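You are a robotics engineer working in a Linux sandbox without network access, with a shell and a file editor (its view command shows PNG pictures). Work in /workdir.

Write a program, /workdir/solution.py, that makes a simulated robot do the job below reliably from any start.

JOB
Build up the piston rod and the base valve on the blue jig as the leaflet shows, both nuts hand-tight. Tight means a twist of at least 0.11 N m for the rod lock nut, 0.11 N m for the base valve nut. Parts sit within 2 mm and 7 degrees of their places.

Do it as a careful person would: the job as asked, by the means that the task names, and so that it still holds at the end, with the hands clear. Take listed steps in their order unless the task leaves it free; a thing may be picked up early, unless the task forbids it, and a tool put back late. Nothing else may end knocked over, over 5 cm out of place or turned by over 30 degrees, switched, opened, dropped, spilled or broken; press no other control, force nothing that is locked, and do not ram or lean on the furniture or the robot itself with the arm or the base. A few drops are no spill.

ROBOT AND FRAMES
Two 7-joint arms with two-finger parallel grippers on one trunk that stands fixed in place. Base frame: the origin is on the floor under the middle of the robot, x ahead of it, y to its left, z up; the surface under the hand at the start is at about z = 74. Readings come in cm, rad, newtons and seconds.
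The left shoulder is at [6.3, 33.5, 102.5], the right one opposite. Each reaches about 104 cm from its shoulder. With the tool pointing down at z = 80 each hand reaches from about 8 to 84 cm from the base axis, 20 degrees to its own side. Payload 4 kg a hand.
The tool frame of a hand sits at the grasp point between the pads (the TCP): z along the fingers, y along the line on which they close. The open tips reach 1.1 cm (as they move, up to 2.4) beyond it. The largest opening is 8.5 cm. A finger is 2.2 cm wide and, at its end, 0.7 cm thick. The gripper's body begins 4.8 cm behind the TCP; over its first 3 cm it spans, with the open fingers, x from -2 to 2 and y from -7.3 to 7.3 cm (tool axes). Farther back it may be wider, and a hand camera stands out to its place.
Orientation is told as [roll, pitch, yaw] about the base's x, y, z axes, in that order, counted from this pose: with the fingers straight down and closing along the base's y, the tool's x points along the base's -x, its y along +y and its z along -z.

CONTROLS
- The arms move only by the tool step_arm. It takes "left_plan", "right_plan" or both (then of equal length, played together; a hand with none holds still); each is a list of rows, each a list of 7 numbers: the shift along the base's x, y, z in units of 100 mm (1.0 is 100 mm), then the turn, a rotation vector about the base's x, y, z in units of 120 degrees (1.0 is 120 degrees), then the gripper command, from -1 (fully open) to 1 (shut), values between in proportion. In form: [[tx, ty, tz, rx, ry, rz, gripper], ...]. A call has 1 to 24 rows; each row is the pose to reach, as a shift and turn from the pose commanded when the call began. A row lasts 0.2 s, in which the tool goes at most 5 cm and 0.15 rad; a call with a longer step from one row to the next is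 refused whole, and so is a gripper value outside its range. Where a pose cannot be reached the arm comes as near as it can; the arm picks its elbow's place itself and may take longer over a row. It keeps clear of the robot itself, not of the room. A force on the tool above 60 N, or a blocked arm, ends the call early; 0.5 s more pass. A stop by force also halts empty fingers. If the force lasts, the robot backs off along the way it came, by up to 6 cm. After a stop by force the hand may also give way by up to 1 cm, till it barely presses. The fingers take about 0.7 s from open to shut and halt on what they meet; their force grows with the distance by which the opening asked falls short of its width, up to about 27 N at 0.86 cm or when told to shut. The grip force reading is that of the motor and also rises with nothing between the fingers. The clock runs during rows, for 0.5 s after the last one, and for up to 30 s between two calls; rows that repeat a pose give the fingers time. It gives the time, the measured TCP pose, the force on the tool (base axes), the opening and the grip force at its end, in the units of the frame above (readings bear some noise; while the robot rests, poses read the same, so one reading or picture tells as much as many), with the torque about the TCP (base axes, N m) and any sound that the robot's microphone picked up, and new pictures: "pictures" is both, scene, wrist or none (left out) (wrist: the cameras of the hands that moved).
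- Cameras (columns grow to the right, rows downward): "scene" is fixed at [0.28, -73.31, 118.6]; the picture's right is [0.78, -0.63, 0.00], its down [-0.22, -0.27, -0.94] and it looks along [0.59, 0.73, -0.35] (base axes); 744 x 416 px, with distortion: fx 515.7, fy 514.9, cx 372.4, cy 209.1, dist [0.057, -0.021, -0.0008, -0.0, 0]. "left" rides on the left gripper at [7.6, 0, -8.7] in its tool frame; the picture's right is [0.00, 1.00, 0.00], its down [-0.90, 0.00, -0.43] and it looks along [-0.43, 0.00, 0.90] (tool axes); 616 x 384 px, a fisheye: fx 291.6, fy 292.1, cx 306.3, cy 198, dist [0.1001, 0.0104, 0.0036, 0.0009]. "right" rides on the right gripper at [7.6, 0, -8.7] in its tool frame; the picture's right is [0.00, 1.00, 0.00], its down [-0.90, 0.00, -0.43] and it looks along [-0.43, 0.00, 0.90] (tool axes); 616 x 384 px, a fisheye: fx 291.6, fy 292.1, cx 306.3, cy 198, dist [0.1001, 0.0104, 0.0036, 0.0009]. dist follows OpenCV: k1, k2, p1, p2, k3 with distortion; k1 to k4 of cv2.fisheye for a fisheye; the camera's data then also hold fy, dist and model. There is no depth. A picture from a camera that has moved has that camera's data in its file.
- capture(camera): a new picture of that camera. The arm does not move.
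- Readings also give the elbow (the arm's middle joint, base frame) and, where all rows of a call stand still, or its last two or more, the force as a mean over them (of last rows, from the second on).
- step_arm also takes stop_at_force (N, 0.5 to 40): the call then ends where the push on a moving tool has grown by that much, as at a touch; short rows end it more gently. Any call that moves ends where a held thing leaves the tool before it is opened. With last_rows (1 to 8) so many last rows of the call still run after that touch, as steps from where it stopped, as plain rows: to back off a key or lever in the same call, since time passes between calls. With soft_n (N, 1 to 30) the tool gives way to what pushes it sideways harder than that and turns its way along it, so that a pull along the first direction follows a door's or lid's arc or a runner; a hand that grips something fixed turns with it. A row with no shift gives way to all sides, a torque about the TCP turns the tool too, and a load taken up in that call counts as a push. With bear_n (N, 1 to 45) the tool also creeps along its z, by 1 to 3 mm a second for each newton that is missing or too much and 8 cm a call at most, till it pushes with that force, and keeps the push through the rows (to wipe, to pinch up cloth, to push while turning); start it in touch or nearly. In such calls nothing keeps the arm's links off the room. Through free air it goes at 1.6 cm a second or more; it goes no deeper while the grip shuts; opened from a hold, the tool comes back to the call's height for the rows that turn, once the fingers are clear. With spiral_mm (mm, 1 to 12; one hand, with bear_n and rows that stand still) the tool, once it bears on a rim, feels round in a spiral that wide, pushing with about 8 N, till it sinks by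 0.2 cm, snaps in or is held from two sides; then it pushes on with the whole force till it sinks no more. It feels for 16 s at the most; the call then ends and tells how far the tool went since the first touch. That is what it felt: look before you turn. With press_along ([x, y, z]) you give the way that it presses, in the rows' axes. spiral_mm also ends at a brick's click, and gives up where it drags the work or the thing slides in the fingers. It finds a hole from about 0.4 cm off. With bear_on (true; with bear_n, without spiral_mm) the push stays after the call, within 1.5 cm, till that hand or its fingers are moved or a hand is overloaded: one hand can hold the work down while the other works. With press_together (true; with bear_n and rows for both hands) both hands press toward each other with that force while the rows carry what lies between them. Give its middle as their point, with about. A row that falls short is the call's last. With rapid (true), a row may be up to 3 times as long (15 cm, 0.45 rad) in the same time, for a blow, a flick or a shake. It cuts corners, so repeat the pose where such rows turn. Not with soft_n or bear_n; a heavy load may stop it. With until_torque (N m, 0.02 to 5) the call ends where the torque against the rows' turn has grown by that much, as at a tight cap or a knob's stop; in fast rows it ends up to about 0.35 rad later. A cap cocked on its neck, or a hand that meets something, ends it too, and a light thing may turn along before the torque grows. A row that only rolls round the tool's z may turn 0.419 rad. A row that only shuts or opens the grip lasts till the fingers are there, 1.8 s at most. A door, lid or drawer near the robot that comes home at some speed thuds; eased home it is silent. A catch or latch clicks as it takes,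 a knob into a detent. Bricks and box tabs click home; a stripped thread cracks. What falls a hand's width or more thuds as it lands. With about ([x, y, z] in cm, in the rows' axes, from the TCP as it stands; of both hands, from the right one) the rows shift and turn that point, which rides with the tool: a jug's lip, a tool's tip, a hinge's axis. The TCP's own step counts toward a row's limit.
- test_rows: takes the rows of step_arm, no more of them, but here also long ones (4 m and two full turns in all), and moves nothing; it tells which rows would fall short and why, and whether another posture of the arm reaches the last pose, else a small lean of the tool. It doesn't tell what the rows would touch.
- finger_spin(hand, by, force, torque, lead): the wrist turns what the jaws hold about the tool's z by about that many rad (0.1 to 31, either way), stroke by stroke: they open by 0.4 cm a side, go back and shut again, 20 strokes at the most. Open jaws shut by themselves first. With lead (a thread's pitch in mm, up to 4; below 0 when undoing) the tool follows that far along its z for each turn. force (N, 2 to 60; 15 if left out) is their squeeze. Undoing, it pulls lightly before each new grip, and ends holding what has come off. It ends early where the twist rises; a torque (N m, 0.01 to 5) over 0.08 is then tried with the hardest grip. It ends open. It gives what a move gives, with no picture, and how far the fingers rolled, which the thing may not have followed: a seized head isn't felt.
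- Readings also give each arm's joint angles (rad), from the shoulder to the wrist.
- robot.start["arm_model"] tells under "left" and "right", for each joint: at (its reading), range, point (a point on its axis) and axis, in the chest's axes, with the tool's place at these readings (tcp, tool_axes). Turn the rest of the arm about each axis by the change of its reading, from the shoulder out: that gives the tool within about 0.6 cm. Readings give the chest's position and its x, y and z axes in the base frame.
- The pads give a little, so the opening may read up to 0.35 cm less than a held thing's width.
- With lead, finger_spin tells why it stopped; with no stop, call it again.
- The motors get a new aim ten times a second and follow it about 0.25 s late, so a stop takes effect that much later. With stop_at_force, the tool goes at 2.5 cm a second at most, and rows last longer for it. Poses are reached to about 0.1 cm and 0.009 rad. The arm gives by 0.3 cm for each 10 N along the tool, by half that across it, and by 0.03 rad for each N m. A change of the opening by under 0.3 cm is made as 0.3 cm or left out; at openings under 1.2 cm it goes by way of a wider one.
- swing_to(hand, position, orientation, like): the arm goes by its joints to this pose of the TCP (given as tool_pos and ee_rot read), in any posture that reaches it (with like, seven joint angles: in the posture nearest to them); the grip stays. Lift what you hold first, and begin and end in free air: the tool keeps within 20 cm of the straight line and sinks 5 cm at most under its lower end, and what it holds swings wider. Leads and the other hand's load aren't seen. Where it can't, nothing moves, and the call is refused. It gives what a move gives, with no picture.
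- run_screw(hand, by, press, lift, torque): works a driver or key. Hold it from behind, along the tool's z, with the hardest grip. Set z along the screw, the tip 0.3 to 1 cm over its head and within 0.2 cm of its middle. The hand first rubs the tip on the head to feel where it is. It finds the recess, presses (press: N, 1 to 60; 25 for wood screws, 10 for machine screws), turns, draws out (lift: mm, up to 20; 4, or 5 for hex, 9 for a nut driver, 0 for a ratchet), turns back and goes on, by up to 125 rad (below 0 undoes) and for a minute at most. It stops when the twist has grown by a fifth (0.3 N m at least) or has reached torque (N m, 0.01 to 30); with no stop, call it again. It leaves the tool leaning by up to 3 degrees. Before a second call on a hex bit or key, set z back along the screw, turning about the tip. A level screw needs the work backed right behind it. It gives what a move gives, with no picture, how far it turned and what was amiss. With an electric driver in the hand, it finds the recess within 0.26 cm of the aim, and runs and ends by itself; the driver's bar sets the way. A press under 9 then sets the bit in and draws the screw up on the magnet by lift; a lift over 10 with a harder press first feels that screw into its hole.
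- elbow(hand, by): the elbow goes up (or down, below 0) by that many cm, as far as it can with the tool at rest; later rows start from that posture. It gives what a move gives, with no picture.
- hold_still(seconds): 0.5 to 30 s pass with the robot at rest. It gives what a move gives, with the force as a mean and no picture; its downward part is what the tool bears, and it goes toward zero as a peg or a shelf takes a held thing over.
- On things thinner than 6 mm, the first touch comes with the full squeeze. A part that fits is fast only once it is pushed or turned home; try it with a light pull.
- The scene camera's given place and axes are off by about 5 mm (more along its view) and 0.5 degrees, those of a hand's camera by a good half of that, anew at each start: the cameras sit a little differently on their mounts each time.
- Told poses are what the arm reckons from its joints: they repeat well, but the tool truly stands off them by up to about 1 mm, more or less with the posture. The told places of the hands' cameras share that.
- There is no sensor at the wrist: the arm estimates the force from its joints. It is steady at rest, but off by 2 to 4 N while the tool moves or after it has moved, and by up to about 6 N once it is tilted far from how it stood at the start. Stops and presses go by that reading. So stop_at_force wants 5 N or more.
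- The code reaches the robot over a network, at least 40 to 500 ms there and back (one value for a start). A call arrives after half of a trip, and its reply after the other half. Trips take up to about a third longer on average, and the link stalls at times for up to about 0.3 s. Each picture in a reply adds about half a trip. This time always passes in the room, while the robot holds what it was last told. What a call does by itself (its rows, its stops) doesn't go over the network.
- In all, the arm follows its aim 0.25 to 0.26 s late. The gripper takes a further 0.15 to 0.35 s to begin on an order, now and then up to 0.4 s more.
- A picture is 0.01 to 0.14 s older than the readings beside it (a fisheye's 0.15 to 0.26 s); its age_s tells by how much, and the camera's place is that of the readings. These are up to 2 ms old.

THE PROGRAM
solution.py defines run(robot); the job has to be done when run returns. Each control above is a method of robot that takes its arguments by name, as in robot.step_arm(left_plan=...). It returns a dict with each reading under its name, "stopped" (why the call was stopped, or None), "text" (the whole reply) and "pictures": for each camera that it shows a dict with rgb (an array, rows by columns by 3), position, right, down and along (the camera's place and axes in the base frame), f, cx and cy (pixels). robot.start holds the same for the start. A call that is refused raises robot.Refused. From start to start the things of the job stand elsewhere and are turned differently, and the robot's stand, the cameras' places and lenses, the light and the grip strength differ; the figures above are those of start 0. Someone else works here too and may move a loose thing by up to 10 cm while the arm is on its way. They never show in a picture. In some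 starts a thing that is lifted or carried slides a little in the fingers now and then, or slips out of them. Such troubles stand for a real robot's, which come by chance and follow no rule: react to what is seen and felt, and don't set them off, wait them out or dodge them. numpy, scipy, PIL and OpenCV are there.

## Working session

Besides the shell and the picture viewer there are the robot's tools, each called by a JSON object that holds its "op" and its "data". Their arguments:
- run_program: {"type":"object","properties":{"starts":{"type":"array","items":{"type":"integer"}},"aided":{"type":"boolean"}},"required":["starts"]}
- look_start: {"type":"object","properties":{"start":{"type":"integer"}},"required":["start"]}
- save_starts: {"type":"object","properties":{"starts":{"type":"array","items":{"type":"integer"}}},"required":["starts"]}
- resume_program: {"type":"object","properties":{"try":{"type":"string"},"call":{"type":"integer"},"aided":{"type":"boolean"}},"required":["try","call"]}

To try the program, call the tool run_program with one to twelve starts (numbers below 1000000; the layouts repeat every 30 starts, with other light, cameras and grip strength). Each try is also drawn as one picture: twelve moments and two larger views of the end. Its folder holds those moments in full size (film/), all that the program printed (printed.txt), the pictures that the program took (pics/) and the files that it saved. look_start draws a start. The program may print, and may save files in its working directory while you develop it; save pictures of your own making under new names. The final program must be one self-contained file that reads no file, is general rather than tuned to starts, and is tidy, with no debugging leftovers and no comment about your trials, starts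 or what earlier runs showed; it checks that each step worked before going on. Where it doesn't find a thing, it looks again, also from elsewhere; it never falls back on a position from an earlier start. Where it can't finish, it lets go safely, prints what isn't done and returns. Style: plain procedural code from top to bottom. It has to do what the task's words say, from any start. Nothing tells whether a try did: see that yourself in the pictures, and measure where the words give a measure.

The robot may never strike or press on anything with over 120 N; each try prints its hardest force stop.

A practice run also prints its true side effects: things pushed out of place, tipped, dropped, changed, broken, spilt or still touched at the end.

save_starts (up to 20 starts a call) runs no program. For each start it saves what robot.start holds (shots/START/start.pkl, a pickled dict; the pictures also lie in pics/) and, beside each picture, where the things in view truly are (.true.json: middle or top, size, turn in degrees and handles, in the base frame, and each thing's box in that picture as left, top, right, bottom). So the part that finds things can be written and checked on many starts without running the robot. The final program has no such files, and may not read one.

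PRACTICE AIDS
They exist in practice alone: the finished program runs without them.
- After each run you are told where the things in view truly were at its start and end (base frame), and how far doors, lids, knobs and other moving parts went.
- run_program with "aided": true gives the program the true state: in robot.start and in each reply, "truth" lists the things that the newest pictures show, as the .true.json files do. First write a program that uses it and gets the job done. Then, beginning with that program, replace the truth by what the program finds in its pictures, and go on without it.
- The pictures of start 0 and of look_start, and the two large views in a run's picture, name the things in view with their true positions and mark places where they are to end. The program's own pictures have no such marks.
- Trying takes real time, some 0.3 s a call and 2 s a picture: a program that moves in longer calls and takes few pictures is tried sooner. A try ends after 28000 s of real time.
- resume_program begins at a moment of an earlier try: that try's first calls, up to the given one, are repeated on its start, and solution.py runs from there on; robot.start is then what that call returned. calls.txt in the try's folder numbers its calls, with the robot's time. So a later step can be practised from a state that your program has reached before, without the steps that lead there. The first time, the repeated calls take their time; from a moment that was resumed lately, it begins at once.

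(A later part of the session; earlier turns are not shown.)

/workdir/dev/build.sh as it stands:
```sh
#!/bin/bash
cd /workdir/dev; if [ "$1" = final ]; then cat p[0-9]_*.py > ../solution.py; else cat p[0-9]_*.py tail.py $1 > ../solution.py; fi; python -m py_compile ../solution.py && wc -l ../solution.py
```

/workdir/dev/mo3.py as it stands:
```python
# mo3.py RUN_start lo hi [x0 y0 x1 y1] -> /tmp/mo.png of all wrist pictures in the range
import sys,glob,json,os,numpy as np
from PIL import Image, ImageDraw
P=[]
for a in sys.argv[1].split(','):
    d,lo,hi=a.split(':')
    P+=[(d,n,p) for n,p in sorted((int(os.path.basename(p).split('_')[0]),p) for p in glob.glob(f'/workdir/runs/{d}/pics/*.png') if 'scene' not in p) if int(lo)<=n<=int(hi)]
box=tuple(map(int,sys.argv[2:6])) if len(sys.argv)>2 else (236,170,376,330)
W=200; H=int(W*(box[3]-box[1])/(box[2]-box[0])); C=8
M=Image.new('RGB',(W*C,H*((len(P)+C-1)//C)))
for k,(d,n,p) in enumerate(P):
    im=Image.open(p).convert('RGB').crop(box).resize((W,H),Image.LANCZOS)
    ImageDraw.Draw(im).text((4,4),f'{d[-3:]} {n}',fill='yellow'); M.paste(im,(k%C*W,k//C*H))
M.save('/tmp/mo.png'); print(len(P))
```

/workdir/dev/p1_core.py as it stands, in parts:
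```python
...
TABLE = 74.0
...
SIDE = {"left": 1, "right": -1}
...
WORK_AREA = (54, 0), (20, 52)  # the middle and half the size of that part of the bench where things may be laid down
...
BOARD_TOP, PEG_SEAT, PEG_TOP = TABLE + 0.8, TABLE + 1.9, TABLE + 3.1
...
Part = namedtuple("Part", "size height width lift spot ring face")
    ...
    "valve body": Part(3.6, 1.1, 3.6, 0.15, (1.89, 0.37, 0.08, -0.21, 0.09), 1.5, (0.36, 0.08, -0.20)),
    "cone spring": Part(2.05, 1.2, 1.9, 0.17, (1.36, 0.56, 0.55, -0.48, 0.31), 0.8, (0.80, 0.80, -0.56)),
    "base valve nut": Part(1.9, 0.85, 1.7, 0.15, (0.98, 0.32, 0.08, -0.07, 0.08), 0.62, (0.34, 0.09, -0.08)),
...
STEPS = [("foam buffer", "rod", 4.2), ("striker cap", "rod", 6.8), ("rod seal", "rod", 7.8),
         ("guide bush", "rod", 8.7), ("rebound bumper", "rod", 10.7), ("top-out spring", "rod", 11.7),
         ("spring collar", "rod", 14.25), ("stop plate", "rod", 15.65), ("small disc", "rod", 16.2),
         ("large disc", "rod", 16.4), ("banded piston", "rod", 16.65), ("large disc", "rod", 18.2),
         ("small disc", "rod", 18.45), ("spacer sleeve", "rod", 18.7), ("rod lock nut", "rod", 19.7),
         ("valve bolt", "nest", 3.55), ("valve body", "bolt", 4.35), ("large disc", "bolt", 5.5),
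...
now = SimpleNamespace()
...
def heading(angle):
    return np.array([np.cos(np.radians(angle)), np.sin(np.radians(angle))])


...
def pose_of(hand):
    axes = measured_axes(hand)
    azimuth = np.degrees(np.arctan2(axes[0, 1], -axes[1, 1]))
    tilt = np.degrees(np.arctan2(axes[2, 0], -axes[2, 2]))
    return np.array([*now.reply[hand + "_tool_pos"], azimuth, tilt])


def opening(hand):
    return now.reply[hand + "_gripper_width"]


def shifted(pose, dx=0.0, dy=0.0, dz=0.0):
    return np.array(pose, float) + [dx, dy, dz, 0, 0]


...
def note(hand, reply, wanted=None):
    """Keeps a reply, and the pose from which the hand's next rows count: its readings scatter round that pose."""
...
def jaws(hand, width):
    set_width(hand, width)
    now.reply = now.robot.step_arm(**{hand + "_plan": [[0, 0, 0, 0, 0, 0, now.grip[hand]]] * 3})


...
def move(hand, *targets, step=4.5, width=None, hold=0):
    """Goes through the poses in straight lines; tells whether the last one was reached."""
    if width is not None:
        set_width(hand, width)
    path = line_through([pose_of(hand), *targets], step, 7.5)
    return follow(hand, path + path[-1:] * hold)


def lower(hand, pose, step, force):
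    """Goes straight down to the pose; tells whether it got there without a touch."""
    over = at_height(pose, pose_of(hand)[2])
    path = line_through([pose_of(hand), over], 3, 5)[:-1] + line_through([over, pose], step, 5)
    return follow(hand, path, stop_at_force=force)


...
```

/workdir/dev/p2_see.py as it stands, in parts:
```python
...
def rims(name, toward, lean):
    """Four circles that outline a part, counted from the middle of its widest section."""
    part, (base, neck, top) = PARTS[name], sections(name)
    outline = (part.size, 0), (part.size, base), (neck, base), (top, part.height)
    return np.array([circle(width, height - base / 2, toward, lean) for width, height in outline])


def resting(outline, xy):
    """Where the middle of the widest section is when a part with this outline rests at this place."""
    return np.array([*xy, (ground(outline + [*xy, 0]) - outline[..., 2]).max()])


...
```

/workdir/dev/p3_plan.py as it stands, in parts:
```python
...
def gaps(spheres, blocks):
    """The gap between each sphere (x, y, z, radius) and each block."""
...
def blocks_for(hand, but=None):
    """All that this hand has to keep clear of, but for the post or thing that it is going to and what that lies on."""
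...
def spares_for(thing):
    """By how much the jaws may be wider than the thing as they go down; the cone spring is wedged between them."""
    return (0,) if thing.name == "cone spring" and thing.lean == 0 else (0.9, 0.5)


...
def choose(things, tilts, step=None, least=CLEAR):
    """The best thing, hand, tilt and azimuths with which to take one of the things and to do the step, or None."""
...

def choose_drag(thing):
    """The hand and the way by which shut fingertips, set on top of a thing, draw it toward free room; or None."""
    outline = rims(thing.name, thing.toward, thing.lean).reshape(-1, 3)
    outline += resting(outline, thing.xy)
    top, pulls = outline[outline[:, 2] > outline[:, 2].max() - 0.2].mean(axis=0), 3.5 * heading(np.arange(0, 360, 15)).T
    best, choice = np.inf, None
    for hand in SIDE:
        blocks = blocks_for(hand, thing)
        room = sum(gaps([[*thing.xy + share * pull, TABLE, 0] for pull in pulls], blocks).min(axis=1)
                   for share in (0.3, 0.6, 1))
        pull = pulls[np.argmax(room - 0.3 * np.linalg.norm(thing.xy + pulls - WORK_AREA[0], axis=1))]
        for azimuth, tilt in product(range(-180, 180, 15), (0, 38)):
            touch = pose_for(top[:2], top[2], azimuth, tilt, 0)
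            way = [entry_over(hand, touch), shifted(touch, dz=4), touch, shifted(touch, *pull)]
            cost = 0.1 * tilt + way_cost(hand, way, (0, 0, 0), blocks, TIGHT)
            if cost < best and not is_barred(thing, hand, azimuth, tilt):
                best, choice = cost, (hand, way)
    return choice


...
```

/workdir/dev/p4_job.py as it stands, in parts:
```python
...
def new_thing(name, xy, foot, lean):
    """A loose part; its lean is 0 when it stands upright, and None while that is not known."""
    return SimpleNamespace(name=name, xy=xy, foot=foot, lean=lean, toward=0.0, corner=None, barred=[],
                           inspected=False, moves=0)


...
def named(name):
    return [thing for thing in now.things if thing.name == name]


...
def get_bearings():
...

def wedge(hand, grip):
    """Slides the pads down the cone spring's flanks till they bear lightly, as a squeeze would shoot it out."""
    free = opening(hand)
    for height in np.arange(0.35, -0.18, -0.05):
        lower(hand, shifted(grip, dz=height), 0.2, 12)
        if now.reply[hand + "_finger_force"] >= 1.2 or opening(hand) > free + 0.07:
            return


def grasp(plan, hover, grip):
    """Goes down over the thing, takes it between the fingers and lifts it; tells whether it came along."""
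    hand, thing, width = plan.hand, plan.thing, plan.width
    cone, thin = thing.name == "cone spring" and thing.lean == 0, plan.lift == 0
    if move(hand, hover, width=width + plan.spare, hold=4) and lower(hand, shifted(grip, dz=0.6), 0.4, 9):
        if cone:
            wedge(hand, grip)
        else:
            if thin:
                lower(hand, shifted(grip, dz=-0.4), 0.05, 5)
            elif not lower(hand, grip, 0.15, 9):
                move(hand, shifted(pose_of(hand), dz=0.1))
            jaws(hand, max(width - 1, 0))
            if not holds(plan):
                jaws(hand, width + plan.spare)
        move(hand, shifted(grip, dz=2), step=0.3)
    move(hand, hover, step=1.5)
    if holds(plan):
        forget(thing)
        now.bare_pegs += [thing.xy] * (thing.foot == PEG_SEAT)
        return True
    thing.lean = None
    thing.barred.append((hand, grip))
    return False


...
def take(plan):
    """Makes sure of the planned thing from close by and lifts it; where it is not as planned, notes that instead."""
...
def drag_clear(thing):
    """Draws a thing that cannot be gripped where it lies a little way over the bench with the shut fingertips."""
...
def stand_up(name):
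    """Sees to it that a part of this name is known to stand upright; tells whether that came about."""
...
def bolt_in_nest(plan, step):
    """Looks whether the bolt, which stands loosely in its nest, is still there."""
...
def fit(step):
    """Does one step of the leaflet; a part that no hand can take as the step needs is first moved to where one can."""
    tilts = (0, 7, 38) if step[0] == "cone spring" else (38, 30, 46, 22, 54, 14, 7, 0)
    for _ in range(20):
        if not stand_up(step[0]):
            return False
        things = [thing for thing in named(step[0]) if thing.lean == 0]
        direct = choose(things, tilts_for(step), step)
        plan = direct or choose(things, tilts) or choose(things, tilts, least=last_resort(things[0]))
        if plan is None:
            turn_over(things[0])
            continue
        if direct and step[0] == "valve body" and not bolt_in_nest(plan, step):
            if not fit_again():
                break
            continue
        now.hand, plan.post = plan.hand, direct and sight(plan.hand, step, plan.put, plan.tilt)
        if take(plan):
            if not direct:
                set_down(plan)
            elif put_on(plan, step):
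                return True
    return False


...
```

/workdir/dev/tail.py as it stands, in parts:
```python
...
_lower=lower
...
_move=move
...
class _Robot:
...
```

```bash
cd /workdir/runs; grep -n "limit" 056_start467/trace.txt | cut -c1-330; n=$(grep -n "limit" 056_start467/trace.txt | head -1 | cut -d: -f1); sed -n "$((n-12)),$((n+8))p" 056_start467/trace.txt | cut -c1-260; echo; grep -n "" 056_start437/trace.txt | sed -n 1,50p | cut -c1-220; cd ../dev; python mo3.py 056_start437:70:260 206 20 406 340
```

```text
68: 243  413.9 move! right want [ 46.28 -12.58  78.61  30.     0.  ] at [ 46.37 -12.57  77.61  29.89   0.29] F [0.3, 0.1, 1.8] w 1.36 stopped in row 2 (right hand): the force on the tool passed its limit at 60 N (the readings are from after the
 113  229.5 face_share (view,cone spring,[ 46.   -12.07],74.00) -> 1.00
 135  262.0 part_centre (view,cone spring,[ 46.   -12.07],74.00,0.84) -> [ 45.98 -12.16]
 135  262.0 face_share (view,cone spring,[ 45.98 -12.16],74.00) -> 1.00
 160  297.5 part_centre (view,cone spring,[ 45.98 -12.16],74.00,0.84) -> [ 45.96 -12.27]
 160  297.5 face_share (view,cone spring,[ 45.96 -12.27],74.00) -> 1.00
 184  331.6 part_centre (view,cone spring,[ 45.96 -12.27],74.00,0.84) -> [ 46.03 -12.36]
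 184  331.6 face_share (view,cone spring,[ 46.03 -12.36],74.00) -> 1.00
 206  364.1 part_centre (view,cone spring,[ 46.03 -12.36],74.00,0.84) -> [ 46.08 -12.43]
 206  364.1 face_share (view,cone spring,[ 46.08 -12.43],74.00) -> 1.00
 229  396.8 part_centre (view,cone spring,[ 46.08 -12.43],74.00,0.84) -> [ 46.28 -12.58]
 229  396.8 face_share (view,cone spring,[ 46.28 -12.58],74.00) -> 1.00
 243  412.8 text step_arm ['stops so far: 1, the hardest at 60 N']
 243  413.9 move! right want [ 46.28 -12.58  78.61  30.     0.  ] at [ 46.37 -12.57  77.61  29.89   0.29] F [0.3, 0.1, 1.8] w 1.36 stopped in row 2 (right hand): the force on the tool passed its limit at 60 N (the readings are from after the
 244  413.9 text step_arm ['stops so far: 1, the hardest at 60 N']
 245  414.8 text step_arm ['stops so far: 1, the hardest at 60 N']
 246  415.8 text step_arm ['stops so far: 1, the hardest at 60 N']
 247  421.3 text step_arm ['stops so far: 1, the hardest at 60 N']
 248  423.0 text step_arm ['stops so far: 1, the hardest at 60 N']
 249  423.9 text step_arm ['stops so far: 1, the hardest at 60 N']
 250  424.8 text step_arm ['stops so far: 1, the hardest at 60 N']
 251  425.7 text step_arm ['stops so far: 1, the hardest at 60 N']

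1:   0    0.0 >survey ()
2:  28   56.7 survey  -> 
3:  52  104.6 fit_mounts ((view,view,view,view,view,view,view,view)) -> (dict,([59.99  3.06],89.96))
4:  52  104.6 take_stock ((view,view,view,view,view,view,view,view)) -> True
5:  52  104.6 stock valve body[42.1  -2.07] rebound bumper[42.61 21.17] spacer sleeve[ 46.12 -24.14] banded piston[46.35 15.49] rod seal[48.36 23.01] base valve nut[52.53 12.88] striker cap[55.22 33.55] foam buffer[58.03
6:  52  104.6 choose ((<cone spring [65.81  0.19] foot 74.0 lean 0 to 0>),(0),(cone spring,bolt,5.70)) -> None
7:  52  104.6 choose ((<cone spring [65.81  0.19] foot 74.0 lean 0 to 0>),(0,7,38)) -> <cone spring [65.81  0.19] left t7 0/180 post None>
8:  52  104.6 >take (<cone spring [65.81  0.19] left t7 0/180 post None>)
9:  56  119.1  part_centre (view,cone spring,[65.81  0.19],74.00,0.84) -> [65.66  0.07]
10:  56  119.1  face_share (view,cone spring,[65.81  0.06],74.00) -> 1.00
11:  56  119.1  >grasp (<cone spring [65.81  0.06] left t7 0/180 post None>,[65.71  0.06 82.05  0.    7.  ],[65.71  0.06 76.72  0.    7.  ])
12:  58  123.8   >wedge (left,[65.71  0.06 76.72  0.    7.  ])
13:  59  124.8    lower left want [65.71  0.06 77.07  0.    7.  ] at [65.65  0.04 77.09  0.26  6.93] F [-0.1, 0.0, 0.2] w 1.92 g 0.0 
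14:  60  125.6    lower left want [65.71  0.06 77.02  0.    7.  ] at [65.76  0.13 77.   -0.21  6.88] F [-0.2, 0.4, -0.4] w 1.92 g 0.0 
15:  61  126.4    lower left want [65.71  0.06 76.97  0.    7.  ] at [65.68  0.03 77.02 -0.21  6.99] F [-0.6, 0.3, 0.5] w 1.92 g 0.0 
16:  62  127.2    lower left want [65.71  0.06 76.92  0.    7.  ] at [65.7   0.04 76.97 -0.09  6.99] F [-0.6, 0.0, 0.5] w 1.92 g 0.1 
17:  63  128.2    lower left want [65.71  0.06 76.87  0.    7.  ] at [65.7   0.06 76.86 -0.09  6.99] F [-0.6, 1.2, 1.0] w 1.92 g 0.4 
18:  64  129.0    lower left want [65.71  0.06 76.82  0.    7.  ] at [65.7   0.05 76.87  0.38  6.88] F [-1.0, 0.0, -0.1] w 1.92 g 0.0 
19:  65  129.8    lower left want [65.71  0.06 76.77  0.    7.  ] at [65.71  0.06 76.78  0.38  6.88] F [-1.0, 0.5, 1.0] w 1.97 g 0.6 
20:  66  130.6    lower left want [65.71  0.06 76.72  0.    7.  ] at [65.7   0.03 76.77 -0.07  7.22] F [-1.5, 0.7, 1.2] w 1.97 g 0.9 
21:  67  131.4    lower left want [65.71  0.06 76.67  0.    7.  ] at [65.75  0.06 76.74 -0.02  7.22] F [-1.3, 0.7, 2.7] w 1.97 g 1.1 
22:  68  132.2    lower left want [65.71  0.06 76.62  0.    7.  ] at [65.73  0.04 76.71 -0.    7.22] F [-1.5, 0.8, 3.1] w 1.99 g 1.5 
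23:  68  132.2   wedge  -> None
24:  71  136.3   holds (<cone spring [65.81  0.06] left t7 0/180 post None>) -> True
25:  71  136.3  grasp  -> True
26:  71  136.3 take  -> True
27:  71  136.3 >set_down (<cone spring [65.81  0.06] left t7 0/180 post None>)
28:  71  136.3   choose ((<cone spring [ 46. -12.] foot 74.0 lean 0.00 to -0>),(0,4,7),(cone spring,bolt,5.70)) -> <cone spring [ 46. -12.] right t0 30/30 post None>
29:  71  136.3  choose_place (<cone spring [65.81  0.06] left t7 0/180 post None>,((65.81,0.06,0.00,0.00,1.00,0.00,1,74.00))) -> (<cone spring [ 46. -12.] foot 74.0 lean 0.00 to -0>,([ 45.9  -12.   106.    -0.04   7.  ],
30:  71  136.3   way_between (left,[65.72  0.11 81.99 -0.04  6.93],[ 45.9  -12.    81.72  -0.04   7.  ],1.90,1.02) -> ([65.72 -5.89 81.99 -0.04  6.93],[65.72 -5.89 81.72 -0.04  6.93],[ 45.9  -12.    81.72  -0.04   7.  ])
31:  72  140.4  carry (<cone spring [65.81  0.06] left t7 0/180 post None>,[ 45.9  -12.    81.72  -0.04   7.  ]) -> True
32:  72  140.4  elbow off [0.01 0.02 0.06] joints [ 0.02 -0.    0.04  0.   -0.04 -0.01  0.03]
33:  73  141.2  holds (<cone spring [65.81  0.06] left t7 0/180 post None>) -> True
34:  77  152.0 set_down  -> None
35:  77  152.0 choose ((<cone spring [ 46. -12.] foot 74.0 lean 0 to -0>),(0),(cone spring,bolt,5.70)) -> <cone spring [ 46. -12.] right t0 30/30 post None>
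36:  81  165.1 part_centre (view,cone spring,[ 46. -12.],74.00,0.84) -> [ 45.92 -12.02]
37:  81  165.1 face_share (view,cone spring,[ 45.92 -12.02],74.00) -> 1.00
38:  95  181.7 move! right want [ 45.92 -12.02  78.61  30.     0.  ] at [ 45.9  -12.08  77.75  30.17  -0.11] F [0.4, -0.5, -1.9] w 1.92 stopped in row 6 (right hand): the held thing left the tool; the commanded pose is n
39: 106  197.7 part_centre (view,cone spring,[ 45.92 -12.02],74.00,0.84) -> [ 45.96 -12.05]
40: 106  197.7 face_share (view,cone spring,[ 45.96 -12.05],74.00) -> 1.00
41: 120  214.2 move! right want [ 45.96 -12.05  78.61  30.     0.  ] at [ 45.96 -12.04  76.77  30.     0.34] F [-0.1, -0.3, 1.1] w 1.85 stopped in row 1 (right hand): the held thing left the tool; the commanded pose is n
42: 131  230.2 part_centre (view,cone spring,[ 45.96 -12.05],74.00,0.84) -> [ 44.96 -11.05]
43: 133  232.2 part_centre (view,cone spring,[ 44.96 -11.05],74.00,0.84) -> [ 44.18 -10.05]
44: 135  234.1 part_centre (view,cone spring,[ 44.18 -10.05],74.00,0.84) -> [43.82 -9.32]
45: 135  234.1 face_share (view,cone spring,[43.82 -9.32],74.00) -> 0.92
46: 142  244.7 move! right want [43.82 -9.32 78.61 30.    0.  ] at [43.82 -9.46 77.63 30.   -0.4 ] F [-1.6, 0.8, -1.9] w 1.68 
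47: 153  260.6 part_centre (view,cone spring,[43.82 -9.32],74.00,0.84) -> [43.79 -9.42]
48: 153  260.6 face_share (view,cone spring,[43.79 -9.42],74.00) -> 0.96
49: 162  273.3 move! right want [43.79 -9.42 78.61 30.    0.  ] at [43.85 -9.39 77.56 30.    0.  ] F [0.6, -0.9, 14.3] w 1.73 
50: 165  280.3 move! right want [43.79 -9.42 78.11 30.    0.  ] at [43.55 -9.61 77.3  30.   -0.69] F [-0.2, -0.3, -1.6] w 1.68 
13
```

View /tmp/mo.png

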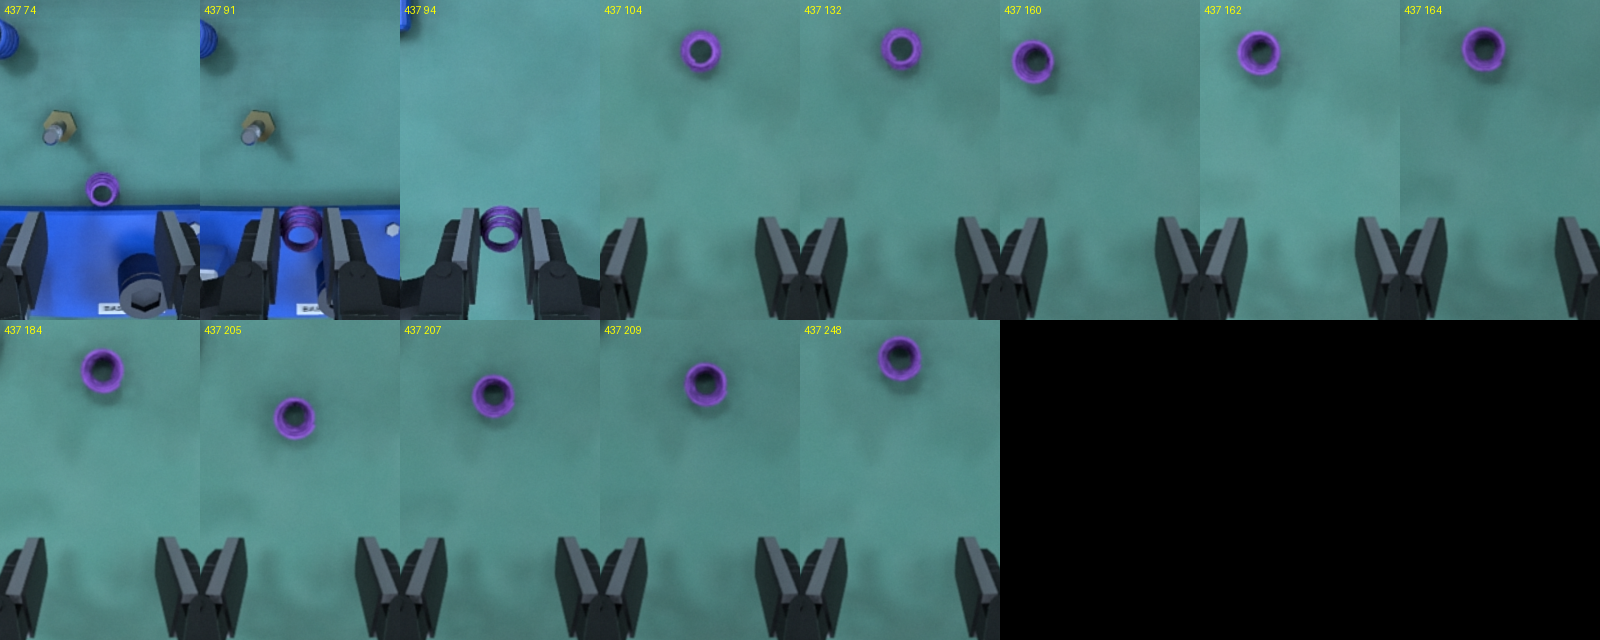

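```bash
cd /workdir/dev
python - <<'E'
import re
def sub(f,a,b):
    s=open(f).read(); assert s.count(a)==1,(f,a,s.count(a)); open(f,'w').write(s.replace(a,b))
sub('p1_core.py','Part(2.05, 1.2, 1.9, 0.17,','Part(2.05, 1.2, 1.75, 0.4,')
sub('p3_plan.py','''def choose_drag(thing):
    """The hand and the way by which shut fingertips, set on top of a thing, draw it toward free room; or None."""
    outline = rims(thing.name, thing.toward, thing.lean).reshape(-1, 3)
    outline += resting(outline, thing.xy)
    top, pulls = outline[outline[:, 2] > outline[:, 2].max() - 0.2].mean(axis=0), 3.5 * heading(np.arange(0, 360, 15)).T
    best, choice = np.inf, None
    for hand in SIDE:
        blocks = blocks_for(hand, thing)
        room = sum(gaps([[*thing.xy + share * pull, TABLE, 0] for pull in pulls], blocks).min(axis=1)
                   for share in (0.3, 0.6, 1))
        pull = pulls[np.argmax(room - 0.3 * np.linalg.norm(thing.xy + pulls - WORK_AREA[0], axis=1))]
''','''def toward_room(hand, thing):
    """The direction that leads a thing best away from what stands round it."""
    blocks, ways = blocks_for(hand, thing), heading(np.arange(0, 360, 15)).T
    room = sum(gaps([[*thing.xy + far * way, TABLE, 0] for way in ways], blocks).min(axis=1) for far in (1, 2.1, 3.5))
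    return ways[np.argmax(room - 0.3 * np.linalg.norm(thing.xy + 3.5 * ways - WORK_AREA[0], axis=1))]


def choose_drag(thing):
    """The hand and the way by which shut fingertips, set on top of a thing, draw it toward free room; or None."""
    outline = rims(thing.name, thing.toward, thing.lean).reshape(-1, 3)
    outline += resting(outline, thing.xy)
    best, choice, top = np.inf, None, outline[outline[:, 2] > outline[:, 2].max() - 0.2].mean(axis=0)
    for hand in SIDE:
        blocks, pull = blocks_for(hand, thing), 3.5 * toward_room(hand, thing)
''')
sub('p3_plan.py','''    """By how much the jaws may be wider than the thing as they go down; the cone spring is wedged between them."""
    return (0,) if thing.name == "cone spring" and thing.lean == 0 else (0.9, 0.5)
''','''    """By how much the jaws may be wider than the thing as they go down; the cone spring is wedged between them,
    at another height with each attempt."""
    return [0.12 * (len(thing.barred) % 2)] if thing.name == "cone spring" and thing.lean == 0 else [0.9, 0.5]
''')
sub('p4_job.py','''def wedge(hand, grip):
    """Slides the pads down the cone spring's flanks till they bear lightly, as a squeeze would shoot it out."""
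    free = opening(hand)
    for height in np.arange(0.35, -0.18, -0.05):
        lower(hand, shifted(grip, dz=height), 0.2, 12)
        if now.reply[hand + "_finger_force"] >= 1.2 or opening(hand) > free + 0.07:
            return
''','''def wedge(hand, grip, width):
    """Slides the pads down the cone spring's flanks till they bear lightly, as a squeeze would shoot it out."""
    for height in np.arange(0.35, -0.38, -0.05):
        lower(hand, shifted(grip, dz=height), 0.2, 12)
        if now.reply[hand + "_finger_force"] >= 1 or opening(hand) > width + 0.085:
            return
''')
sub('p4_job.py','''        if cone:
            wedge(hand, grip)
        else:
''','''        if cone:
            wedge(hand, grip, width + plan.spare)
            away = 0.4 * toward_room(hand, thing)  # so that no edge beside it brushes it out of this light hold
            move(hand, shifted(pose_of(hand), *away, 0.15), shifted(grip, *away, 1.7), step=0.2)
        else:
''')
sub('p4_job.py','''        if direct and step[0] == "valve body" and not bolt_in_nest(plan, step):
''','''        if len(plan.thing.barred) == 3 and plan.thing.foot != PEG_SEAT:
            drag_clear(plan.thing)
            continue
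        if direct and step[0] == "valve body" and not bolt_in_nest(plan, step):
''')
E
cat > x20.py <<'E'

def _g(h): return now.reply[h+'_finger_force']
def _still(h,n):
    o=[]
    for _ in range(n):
        now.reply=now.robot.step_arm(**{h+'_plan':[[0,0,0,0,0,0,now.grip[h]]]}); o.append(_g(h))
    return round(float(np.mean(o)),1)
_OUT=[]; _SL=[1]; _W=[None]
_tr0=toward_room
def toward_room(hand,thing): return _tr0(hand,thing)*_SL[0]
_w0=wedge
def wedge(hand,grip,width):
    _w0(hand,grip,width); _W[0]=(pose_of(hand),f'asked {width:.2f} z {pose_of(hand)[2]-grip[2]:.2f} w {opening(hand)} g {_g(hand)}')
def run(robot):
    robot=_Robot(robot)
    now.robot, now.hand, now.aim = robot, None, {}
    for hand in SIDE: note(hand, robot.start)
    now.grip, now.mounts = {hand: -1.0 for hand in SIDE}, {hand: np.zeros(6) for hand in SIDE}
    step=STEPS[-2]
    now.todo, now.done, now.things, now.not_there, now.bare_pegs = [step]+STEPS[:-2]+STEPS[-1:], [], [], [], []
    now.jig, now.leaflet, now.board, now.first_map, now.sighted = None, None, None, None, {}
    try:
        get_bearings(); home=named(step[0])[0].xy.copy()
        for k in range(14):
            if not stand_up(step[0]): break
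            thing=named(step[0])[0]; thing.barred=[]; _SL[0]=(k+1)%2; _W[0]=None
            plan=choose([thing],(0,4,7),step) or choose([thing],((0,),(7,),(0,7,38))[k//2%3]) or choose([thing],(0,7,38)); h=plan.hand; now.hand=h
            ok=take(plan); g=_still(h,3)
            _OUT.append(f'slant {_SL[0]} {h[0]} t{plan.tilt} az{plan.take:.0f} pt {plan.point[0]:.2f} xy {thing.xy} dir {_tr0(h,thing)} {_W[0] and _W[0][1]} up {g} {"OK" if ok else "--"}')
            if ok:
                back=shifted(_W[0][0],*(home-thing.xy)*[1,0]); move(h,shifted(back,dz=2.5),step=1); lower(h,shifted(back,dz=.1),.3,9); jaws(h,2.9); move(h,plan.way[2],step=1.5)
                now.things.append(new_thing(step[0],np.array([home[0],thing.xy[1]]),TABLE,0))
            _SL[0]=1
    except Exception: print(_tb.format_exc()[-900:])
    open('cone.txt','w').write('\n'.join(_OUT)+'\n'); open('trace.txt','w').write('\n'.join(_TR)+'\n')
    print(''.join('+' if o.endswith('OK') else '-' for o in _OUT))
E
./build.sh x20.py
```

```text
1657 ../solution.py
```

{"op": "run_program", "data": {"starts": [497,437,467]}}

```text
start 497: the program ran to its end; ended at 829 s after 460 calls; force stops 0; side effects: none; picture: runs/057_start497/film.png
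truly, at the start (base frame, cm): foam buffer middle [58.1, 20.1, 75.3], turned 65.0 degrees; striker cap middle [55.2, 33.6, 74.5], turned -74.0 degrees; rod seal middle [48.3, 23.1, 74.4], turned -119.0 degrees; guide bush middle [67.8, 16.1, 75.0], turned 12.0 degrees; rebound bumper middle [42.6, 21.2, 74.5], turned -61.0 degrees; top-out spring middle [74.9, 5.9, 75.3], turned 171.0 degrees; spring collar middle [69.0, 32.0, 74.4], turned 71.0 degrees; stop plate middle [67.0, -24.0, 76.1], turned -62.0 degrees; small valve disc middle [61.8, -14.1, 76.0], turned -62.0 degrees; large valve disc middle [66.7, -11.4, 76.0], turned -62.0 degrees; banded piston middle [46.4, 15.6, 74.7], turned 34.0 degrees; large valve disc middle [69.4, -16.4, 76.0], turned -62.0 degrees; small valve disc middle [64.4, -19.0, 76.0], turned -62.0 degrees; spacer sleeve middle [46.2, -24.1, 74.5], turned -33.0 degrees; valve body middle [42.1, -2.1, 74.5], turned -125.0 degrees; large valve disc middle [72.0, -21.3, 76.0], turned -62.0 degrees
truly, at the end (base frame, cm): foam buffer middle [58.1, 20.1, 75.3], turned 65.0 degrees; striker cap middle [55.2, 33.6, 74.5], turned -74.0 degrees; rod seal middle [48.3, 23.1, 74.4], turned -119.0 degrees; guide bush middle [67.8, 16.1, 75.0], turned 12.0 degrees; rebound bumper middle [42.6, 21.2, 74.5], turned -61.0 degrees; top-out spring middle [74.9, 5.9, 75.3], turned 171.0 degrees; spring collar middle [69.0, 32.0, 74.4], turned 71.0 degrees; stop plate middle [67.0, -24.0, 76.1], turned -62.0 degrees; small valve disc middle [61.8, -14.1, 76.0], turned -62.0 degrees; large valve disc middle [66.7, -11.4, 76.0], turned -62.0 degrees; banded piston middle [46.4, 15.6, 74.7], turned 34.0 degrees; large valve disc middle [69.4, -16.4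, 76.0], turned -62.0 degrees; small valve disc middle [64.4, -19.0, 76.0], turned -62.0 degrees; spacer sleeve middle [46.2, -24.1, 74.5], turned -33.0 degrees; valve body middle [42.1, -2.1, 74.5], turned -125.0 degrees; large valve disc middle [72.0, -21.3, 76.0], turned -62.0 degrees
+-+---+-+--+-+

start 437: the program ran to its end; ended at 724 s after 426 calls; force stops 0; side effects: none; picture: runs/057_start437/film.png
truly, at the start (base frame, cm): foam buffer middle [58.1, 20.1, 75.3], turned 65.0 degrees; striker cap middle [55.2, 33.6, 74.5], turned -74.0 degrees; rod seal middle [48.3, 23.1, 74.4], turned -119.0 degrees; guide bush middle [67.8, 16.1, 75.0], turned 12.0 degrees; rebound bumper middle [42.6, 21.2, 74.5], turned -61.0 degrees; top-out spring middle [74.9, 5.9, 75.3], turned 171.0 degrees; spring collar middle [69.0, 32.0, 74.4], turned 71.0 degrees; stop plate middle [67.0, -24.0, 76.1], turned -62.0 degrees; small valve disc middle [61.8, -14.1, 76.0], turned -62.0 degrees; large valve disc middle [66.7, -11.4, 76.0], turned -62.0 degrees; banded piston middle [46.4, 15.6, 74.7], turned 34.0 degrees; large valve disc middle [69.4, -16.4, 76.0], turned -62.0 degrees; small valve disc middle [64.4, -19.0, 76.0], turned -62.0 degrees; spacer sleeve middle [46.2, -24.1, 74.5], turned -33.0 degrees; valve body middle [42.1, -2.1, 74.5], turned -125.0 degrees; large valve disc middle [72.0, -21.3, 76.0], turned -62.0 degrees
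truly, at the end (base frame, cm): foam buffer middle [58.1, 20.1, 75.3], turned 65.0 degrees; striker cap middle [55.2, 33.6, 74.5], turned -74.0 degrees; rod seal middle [48.3, 23.1, 74.4], turned -119.0 degrees; guide bush middle [67.8, 16.1, 75.0], turned 12.0 degrees; rebound bumper middle [42.6, 21.2, 74.5], turned -61.0 degrees; top-out spring middle [74.9, 5.9, 75.3], turned 171.0 degrees; spring collar middle [69.0, 32.0, 74.4], turned 71.0 degrees; stop plate middle [67.0, -24.0, 76.1], turned -62.0 degrees; small valve disc middle [61.8, -14.1, 76.0], turned -62.0 degrees; large valve disc middle [66.7, -11.4, 76.0], turned -62.0 degrees; banded piston middle [46.4, 15.6, 74.7], turned 34.0 degrees; large valve disc middle [69.4, -16.4, 76.0], turned -62.0 degrees; small valve disc middle [64.4, -19.0, 76.0], turned -62.0 degrees; spacer sleeve middle [46.2, -24.1, 74.5], turned -33.0 degrees; valve body middle [42.1, -2.1, 74.5], turned -125.0 degrees; large valve disc middle [72.0, -21.3, 76.0], turned -62.0 degrees
+-+--++-+-+-+-

start 467: the program ran to its end; ended at 669 s after 383 calls; force stops 0; side effects: none; picture: runs/057_start467/film.png
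truly, at the start (base frame, cm): foam buffer middle [58.1, 20.1, 75.3], turned 65.0 degrees; striker cap middle [55.2, 33.6, 74.5], turned -74.0 degrees; rod seal middle [48.3, 23.1, 74.4], turned -119.0 degrees; guide bush middle [67.8, 16.1, 75.0], turned 12.0 degrees; rebound bumper middle [42.6, 21.2, 74.5], turned -61.0 degrees; top-out spring middle [74.9, 5.9, 75.3], turned 171.0 degrees; spring collar middle [69.0, 32.0, 74.4], turned 71.0 degrees; stop plate middle [67.0, -24.0, 76.1], turned -62.0 degrees; small valve disc middle [61.8, -14.1, 76.0], turned -62.0 degrees; large valve disc middle [66.7, -11.4, 76.0], turned -62.0 degrees; banded piston middle [46.4, 15.6, 74.7], turned 34.0 degrees; large valve disc middle [69.4, -16.4, 76.0], turned -62.0 degrees; small valve disc middle [64.4, -19.0, 76.0], turned -62.0 degrees; spacer sleeve middle [46.2, -24.1, 74.5], turned -33.0 degrees; valve body middle [42.1, -2.1, 74.5], turned -125.0 degrees; large valve disc middle [72.0, -21.3, 76.0], turned -62.0 degrees
truly, at the end (base frame, cm): foam buffer middle [58.1, 20.1, 75.3], turned 65.0 degrees; striker cap middle [55.2, 33.6, 74.5], turned -74.0 degrees; rod seal middle [48.3, 23.1, 74.4], turned -119.0 degrees; guide bush middle [67.8, 16.1, 75.0], turned 12.0 degrees; rebound bumper middle [42.6, 21.2, 74.5], turned -61.0 degrees; top-out spring middle [74.9, 5.9, 75.3], turned 171.0 degrees; spring collar middle [69.0, 32.0, 74.4], turned 71.0 degrees; stop plate middle [67.0, -24.0, 76.1], turned -62.0 degrees; small valve disc middle [61.8, -14.1, 76.0], turned -62.0 degrees; large valve disc middle [66.7, -11.4, 76.0], turned -62.0 degrees; banded piston middle [46.4, 15.6, 74.7], turned 34.0 degrees; large valve disc middle [69.4, -16.4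, 76.0], turned -62.0 degrees; small valve disc middle [64.4, -19.0, 76.0], turned -62.0 degrees; spacer sleeve middle [46.2, -24.1, 74.5], turned -33.0 degrees; valve body middle [42.1, -2.1, 74.5], turned -125.0 degrees; large valve disc middle [72.0, -21.3, 76.0], turned -62.0 degrees
++++-++++++-++
```

```bash
cd /workdir/runs; for d in 057_start*; do echo $d; cat $d/cone.txt; grep "move!\|lower!" $d/trace.txt | cut -c1-230 | head -5; done
```

```text
057_start437
slant 1 l t0 az0 pt -0.55 xy [65.8  0.1] dir [ 0.71 -0.71] asked 1.75 z 0.19 w 1.75 g 1.0 up 0.6 OK
slant 0 l t0 az0 pt -0.55 xy [65.8   0.03] dir [ 0.71 -0.71] None up 0.1 --
slant 1 l t7 az0 pt -0.21 xy [66.52  0.03] dir [ 0.71 -0.71] asked 1.75 z -0.05 w 1.8 g 2.2 up 0.6 OK
slant 0 l t7 az0 pt -0.21 xy [65.8  0. ] dir [ 0.71 -0.71] None up 0.1 --
slant 1 l t7 az0 pt -0.21 xy [66.25 -0.  ] dir [ 0.71 -0.71] asked 1.75 z 0.04 w 1.75 g 1.1 up 0.0 --
slant 0 l t7 az0 pt -0.21 xy [66.38 -0.28] dir [ 0.71 -0.71] asked 1.75 z -0.06 w 1.8 g 2.3 up 0.6 OK
slant 1 l t0 az0 pt -0.55 xy [65.8  -0.28] dir [ 0.87 -0.5 ] asked 1.75 z 0.04 w 1.8 g 1.1 up 0.8 OK
slant 0 l t0 az0 pt -0.55 xy [65.8  -0.32] dir [ 0.87 -0.5 ] None up 0.0 --
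slant 1 l t7 az0 pt -0.21 xy [65.77 -0.32] dir [ 0.87 -0.5 ] asked 1.75 z -0.10 w 1.85 g 1.2 up 0.8 OK
slant 0 l t7 az0 pt -0.21 xy [65.8  -0.31] dir [ 0.87 -0.5 ] None up 0.0 --
slant 1 l t7 az0 pt -0.21 xy [65.84 -0.35] dir [ 0.87 -0.5 ] asked 1.75 z 0.04 w 1.75 g 1.4 up 1.0 OK
slant 0 l t7 az0 pt -0.21 xy [65.8  -0.37] dir [ 0.87 -0.5 ] None up 0.1 --
slant 1 l t0 az0 pt -0.55 xy [65.77 -0.4 ] dir [ 0.87 -0.5 ] asked 1.75 z 0.14 w 1.75 g 1.1 up 0.6 OK
slant 0 l t0 az0 pt -0.55 xy [65.8  -0.51] dir [ 0.87 -0.5 ] asked 1.75 z 0.06 w 1.8 g 1.2 up 0.1 --
057_start467
slant 1 l t0 az0 pt -0.55 xy [65.77  0.03] dir [ 0.71 -0.71] asked 1.75 z 0.10 w 1.8 g 1.8 up 2.0 OK
slant 0 l t0 az0 pt -0.55 xy [65.77 -0.15] dir [ 0.87 -0.5 ] asked 1.75 z 0.15 w 1.77 g 1.8 up 1.3 OK
slant 1 l t0 az0 pt -0.55 xy [65.77 -0.22] dir [ 0.87 -0.5 ] asked 1.75 z 0.14 w 1.8 g 1.2 up 1.4 OK
slant 0 l t0 az0 pt -0.55 xy [65.77 -0.32] dir [ 0.87 -0.5 ] asked 1.75 z 0.07 w 1.84 g 1.1 up 1.1 OK
slant 1 l t0 az0 pt -0.55 xy [65.77 -0.39] dir [ 0.87 -0.5 ] None up 0.1 --
slant 0 l t7 az0 pt -0.21 xy [65.87 -0.39] dir [ 0.87 -0.5 ] asked 1.75 z 0.09 w 1.77 g 1.0 up 0.4 OK
slant 1 l t0 az0 pt -0.55 xy [65.77 -0.41] dir [ 0.87 -0.5 ] asked 1.75 z 0.09 w 1.8 g 1.4 up 2.3 OK
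slant 0 l t0 az0 pt -0.55 xy [65.77 -0.46] dir [ 0.87 -0.5 ] asked 1.75 z 0.19 w 1.77 g 1.5 up 1.2 OK
slant 1 l t0 az0 pt -0.55 xy [65.77 -0.43] dir [ 0.87 -0.5 ] asked 1.75 z 0.09 w 1.8 g 1.6 up 2.0 OK
slant 0 l t0 az0 pt -0.55 xy [65.77 -0.45] dir [ 0.87 -0.5 ] asked 1.75 z 0.23 w 1.72 g 1.0 up 0.9 OK
slant 1 l t0 az0 pt -0.55 xy [65.77 -0.58] dir [ 0.87 -0.5 ] asked 1.75 z 0.14 w 1.8 g 1.4 up 1.7 OK
slant 0 l t0 az0 pt -0.55 xy [65.77 -0.67] dir [ 0.87 -0.5 ] None up 0.1 --
slant 1 l t0 az0 pt 0.00 xy [65.88 -0.68] dir [ 0.87 -0.5 ] asked 1.75 z 0.09 w 1.84 g 1.4 up 1.2 OK
slant 0 l t0 az0 pt -0.55 xy [65.77 -0.76] dir [ 0.87 -0.5 ] asked 1.75 z 0.19 w 1.77 g 1.0 up 1.0 OK
057_start497
slant 1 l t0 az0 pt -0.55 xy [65.77  0.24] dir [ 0.71 -0.71] asked 1.75 z 0.14 w 1.8 g 1.4 up 0.3 OK
slant 0 l t0 az0 pt -0.55 xy [65.78  0.17] dir [ 0.71 -0.71] asked 1.75 z 0.38 w 2.58 g 0.2 up 0.1 --
slant 1 l t0 az0 pt -0.55 xy [65.67  0.22] dir [ 0.71 -0.71] asked 1.75 z 0.13 w 1.8 g 1.0 up 0.9 OK
slant 0 l t7 az0 pt -0.21 xy [65.77  0.28] dir [ 0.71 -0.71] None up 0.0 --
slant 1 l t0 az0 pt -0.55 xy [65.75  0.29] dir [ 0.71 -0.71] asked 1.75 z 0.07 w 1.8 g 1.0 up 0.0 --
slant 0 l t7 az0 pt -0.21 xy [65.89  0.09] dir [ 0.71 -0.71] asked 1.75 z 0.00 w 1.8 g 1.0 up 0.0 --
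slant 1 l t0 az0 pt -0.55 xy [65.69  0.06] dir [ 0.87 -0.5 ] asked 1.75 z 0.01 w 1.8 g 1.3 up 1.4 OK
slant 0 l t0 az0 pt -0.55 xy [65.77  0.1 ] dir [ 0.71 -0.71] None up 0.1 --
slant 1 l t0 az0 pt -0.55 xy [65.75  0.09] dir [ 0.71 -0.71] asked 1.75 z 0.11 w 1.77 g 1.3 up 1.6 OK
slant 0 l t7 az0 pt -0.21 xy [65.78  0.01] dir [ 0.71 -0.71] None up 0.1 --
slant 1 l t0 az0 pt -0.55 xy [65.73  0.03] dir [ 0.87 -0.5 ] asked 1.75 z 0.01 w 1.84 g 1.6 up 0.0 --
slant 0 l t7 az0 pt -0.21 xy [66.06 -0.14] dir [ 0.71 -0.71] asked 1.75 z 0.04 w 1.77 g 1.4 up 0.6 OK
slant 1 l t0 az0 pt -0.55 xy [65.77 -0.06] dir [ 0.87 -0.5 ] None up 0.1 --
slant 0 l t0 az0 pt 0.00 xy [65.87 -0.06] dir [ 0.71 -0.71] asked 1.75 z 0.08 w 1.8 g 1.6 up 1.1 OK
```

```bash
cd /workdir/dev; cat > x21.py <<'E'

def _g(h): return now.reply[h+'_finger_force']
def _still(h,n):
    o=[]
    for _ in range(n):
        now.reply=now.robot.step_arm(**{h+'_plan':[[0,0,0,0,0,0,now.grip[h]]]}); o.append(_g(h))
    return round(float(np.mean(o)),1)
_OUT=[]; _SL=[1]; _W=[None]; _RE=[0]
_tr0=toward_room
def toward_room(hand,thing): return _tr0(hand,thing)*0
def wedge(hand,grip,width):
    log=''
    for height in np.arange(0.35,-0.38,-0.05):
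        _lower(hand,shifted(grip,dz=height),0.2,12); low=pose_of(hand); full=opening(hand)>width+.085
        if _g(hand)>=1 or full:
            log+=f'[z {low[2]-grip[2]:.2f} w {opening(hand)} g {_g(hand)} {_still(hand,2)} F{now.reply[hand+"_ft_force"]} up'
            for dz in (.25,.7,1.4):
                _move(hand,shifted(grip,_SL[0]*.4*(dz>.3),0,height+dz),step=.2); g=_still(hand,2); log+=f' {g}'
            log+='] '
            if g>=.8 or full or g<.25 and log.count('up')>1: break
            _move(hand,shifted(grip,dz=height+.8),step=.3)
    _W[0]=(low,log)
def run(robot):
    robot=_Robot(robot)
    now.robot, now.hand, now.aim = robot, None, {}
    for hand in SIDE: note(hand, robot.start)
    now.grip, now.mounts = {hand: -1.0 for hand in SIDE}, {hand: np.zeros(6) for hand in SIDE}
    step=STEPS[-2]
    now.todo, now.done, now.things, now.not_there, now.bare_pegs = [step]+STEPS[:-2]+STEPS[-1:], [], [], [], []
    now.jig, now.leaflet, now.board, now.first_map, now.sighted = None, None, None, None, {}
    try:
        get_bearings(); home=named(step[0])[0].xy.copy()
        for k in range(20):
            if not stand_up(step[0]): break
            thing=named(step[0])[0]; _SL[0]=k%2; _W[0]=None; thing.inspected=True
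            other=('right','left')[k//10]; thing.barred=[(other,np.array([0,0,0,a,t])) for a in range(0,360,30) for t in (0,7,)]
            plan=choose([thing],(0,)) or choose([thing],(7,)); thing.barred=[]; h=plan.hand; now.hand=h
            ok=take(plan); g=_still(h,3)
            _OUT.append(f's{_SL[0]} {h[0]} t{plan.tilt} az{plan.take:.0f} pt {plan.point[0]:.2f} xy {thing.xy} {_W[0] and _W[0][1]} {g} {"OK" if ok else "--"}')
            if ok:
                back=shifted(_W[0][0],*(home-thing.xy)*[1,0]); move(h,shifted(back,dz=2.5),step=1); lower(h,shifted(back,dz=.1),.3,9); jaws(h,2.9); move(h,plan.way[2],step=1.5)
                now.things.append(new_thing(step[0],np.array([home[0],thing.xy[1]]),TABLE,0))
    except Exception: print(_tb.format_exc()[-900:])
    open('cone.txt','w').write('\n'.join(_OUT)+'\n'); open('trace.txt','w').write('\n'.join(_TR)+'\n')
    print(''.join('+' if o.endswith('OK') else '-' for o in _OUT))
E
./build.sh x21.py
```

```text
1666 ../solution.py
```

{"op": "run_program", "data": {"starts": [497,437]}}

```text
start 497: the program ran to its end; ended at 1198 s after 895 calls; force stops 0; side effects: none; picture: runs/058_start497/film.png
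truly, at the start (base frame, cm): foam buffer middle [58.1, 20.1, 75.3], turned 65.0 degrees; striker cap middle [55.2, 33.6, 74.5], turned -74.0 degrees; rod seal middle [48.3, 23.1, 74.4], turned -119.0 degrees; guide bush middle [67.8, 16.1, 75.0], turned 12.0 degrees; rebound bumper middle [42.6, 21.2, 74.5], turned -61.0 degrees; top-out spring middle [74.9, 5.9, 75.3], turned 171.0 degrees; spring collar middle [69.0, 32.0, 74.4], turned 71.0 degrees; stop plate middle [67.0, -24.0, 76.1], turned -62.0 degrees; small valve disc middle [61.8, -14.1, 76.0], turned -62.0 degrees; large valve disc middle [66.7, -11.4, 76.0], turned -62.0 degrees; banded piston middle [46.4, 15.6, 74.7], turned 34.0 degrees; large valve disc middle [69.4, -16.4, 76.0], turned -62.0 degrees; small valve disc middle [64.4, -19.0, 76.0], turned -62.0 degrees; spacer sleeve middle [46.2, -24.1, 74.5], turned -33.0 degrees; valve body middle [42.1, -2.1, 74.5], turned -125.0 degrees; large valve disc middle [72.0, -21.3, 76.0], turned -62.0 degrees
truly, at the end (base frame, cm): foam buffer middle [58.1, 20.1, 75.3], turned 65.0 degrees; striker cap middle [55.2, 33.6, 74.5], turned -74.0 degrees; rod seal middle [48.3, 23.1, 74.4], turned -119.0 degrees; guide bush middle [67.8, 16.1, 75.0], turned 12.0 degrees; rebound bumper middle [42.6, 21.2, 74.5], turned -61.0 degrees; top-out spring middle [74.9, 5.9, 75.3], turned 171.0 degrees; spring collar middle [69.0, 32.0, 74.4], turned 71.0 degrees; stop plate middle [67.0, -24.0, 76.1], turned -62.0 degrees; small valve disc middle [61.8, -14.1, 76.0], turned -62.0 degrees; large valve disc middle [66.7, -11.4, 76.0], turned -62.0 degrees; banded piston middle [46.4, 15.6, 74.7], turned 34.0 degrees; large valve disc middle [69.4, -16.4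, 76.0], turned -62.0 degrees; small valve disc middle [64.4, -19.0, 76.0], turned -62.0 degrees; spacer sleeve middle [46.2, -24.1, 74.5], turned -33.0 degrees; valve body middle [42.1, -2.1, 74.5], turned -125.0 degrees; large valve disc middle [72.0, -21.3, 76.0], turned -62.0 degrees
+----++++++-++++++++

start 437: the program ran to its end; ended at 1114 s after 866 calls; force stops 0; side effects: none; picture: runs/058_start437/film.png
truly, at the start (base frame, cm): foam buffer middle [58.1, 20.1, 75.3], turned 65.0 degrees; striker cap middle [55.2, 33.6, 74.5], turned -74.0 degrees; rod seal middle [48.3, 23.1, 74.4], turned -119.0 degrees; guide bush middle [67.8, 16.1, 75.0], turned 12.0 degrees; rebound bumper middle [42.6, 21.2, 74.5], turned -61.0 degrees; top-out spring middle [74.9, 5.9, 75.3], turned 171.0 degrees; spring collar middle [69.0, 32.0, 74.4], turned 71.0 degrees; stop plate middle [67.0, -24.0, 76.1], turned -62.0 degrees; small valve disc middle [61.8, -14.1, 76.0], turned -62.0 degrees; large valve disc middle [66.7, -11.4, 76.0], turned -62.0 degrees; banded piston middle [46.4, 15.6, 74.7], turned 34.0 degrees; large valve disc middle [69.4, -16.4, 76.0], turned -62.0 degrees; small valve disc middle [64.4, -19.0, 76.0], turned -62.0 degrees; spacer sleeve middle [46.2, -24.1, 74.5], turned -33.0 degrees; valve body middle [42.1, -2.1, 74.5], turned -125.0 degrees; large valve disc middle [72.0, -21.3, 76.0], turned -62.0 degrees
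truly, at the end (base frame, cm): foam buffer middle [58.1, 20.1, 75.3], turned 65.0 degrees; striker cap middle [55.2, 33.6, 74.5], turned -74.0 degrees; rod seal middle [48.3, 23.1, 74.4], turned -119.0 degrees; guide bush middle [67.8, 16.1, 75.0], turned 12.0 degrees; rebound bumper middle [42.6, 21.2, 74.5], turned -61.0 degrees; top-out spring middle [74.9, 5.9, 75.3], turned 171.0 degrees; spring collar middle [69.0, 32.0, 74.4], turned 71.0 degrees; stop plate middle [67.0, -24.0, 76.1], turned -62.0 degrees; small valve disc middle [61.8, -14.1, 76.0], turned -62.0 degrees; large valve disc middle [66.7, -11.4, 76.0], turned -62.0 degrees; banded piston middle [46.4, 15.6, 74.7], turned 34.0 degrees; large valve disc middle [69.4, -16.4, 76.0], turned -62.0 degrees; small valve disc middle [64.4, -19.0, 76.0], turned -62.0 degrees; spacer sleeve middle [46.2, -24.1, 74.5], turned -33.0 degrees; valve body middle [42.1, -2.1, 74.5], turned -125.0 degrees; large valve disc middle [72.0, -21.3, 76.0], turned -62.0 degrees
-+++-++++++++++++-++
```

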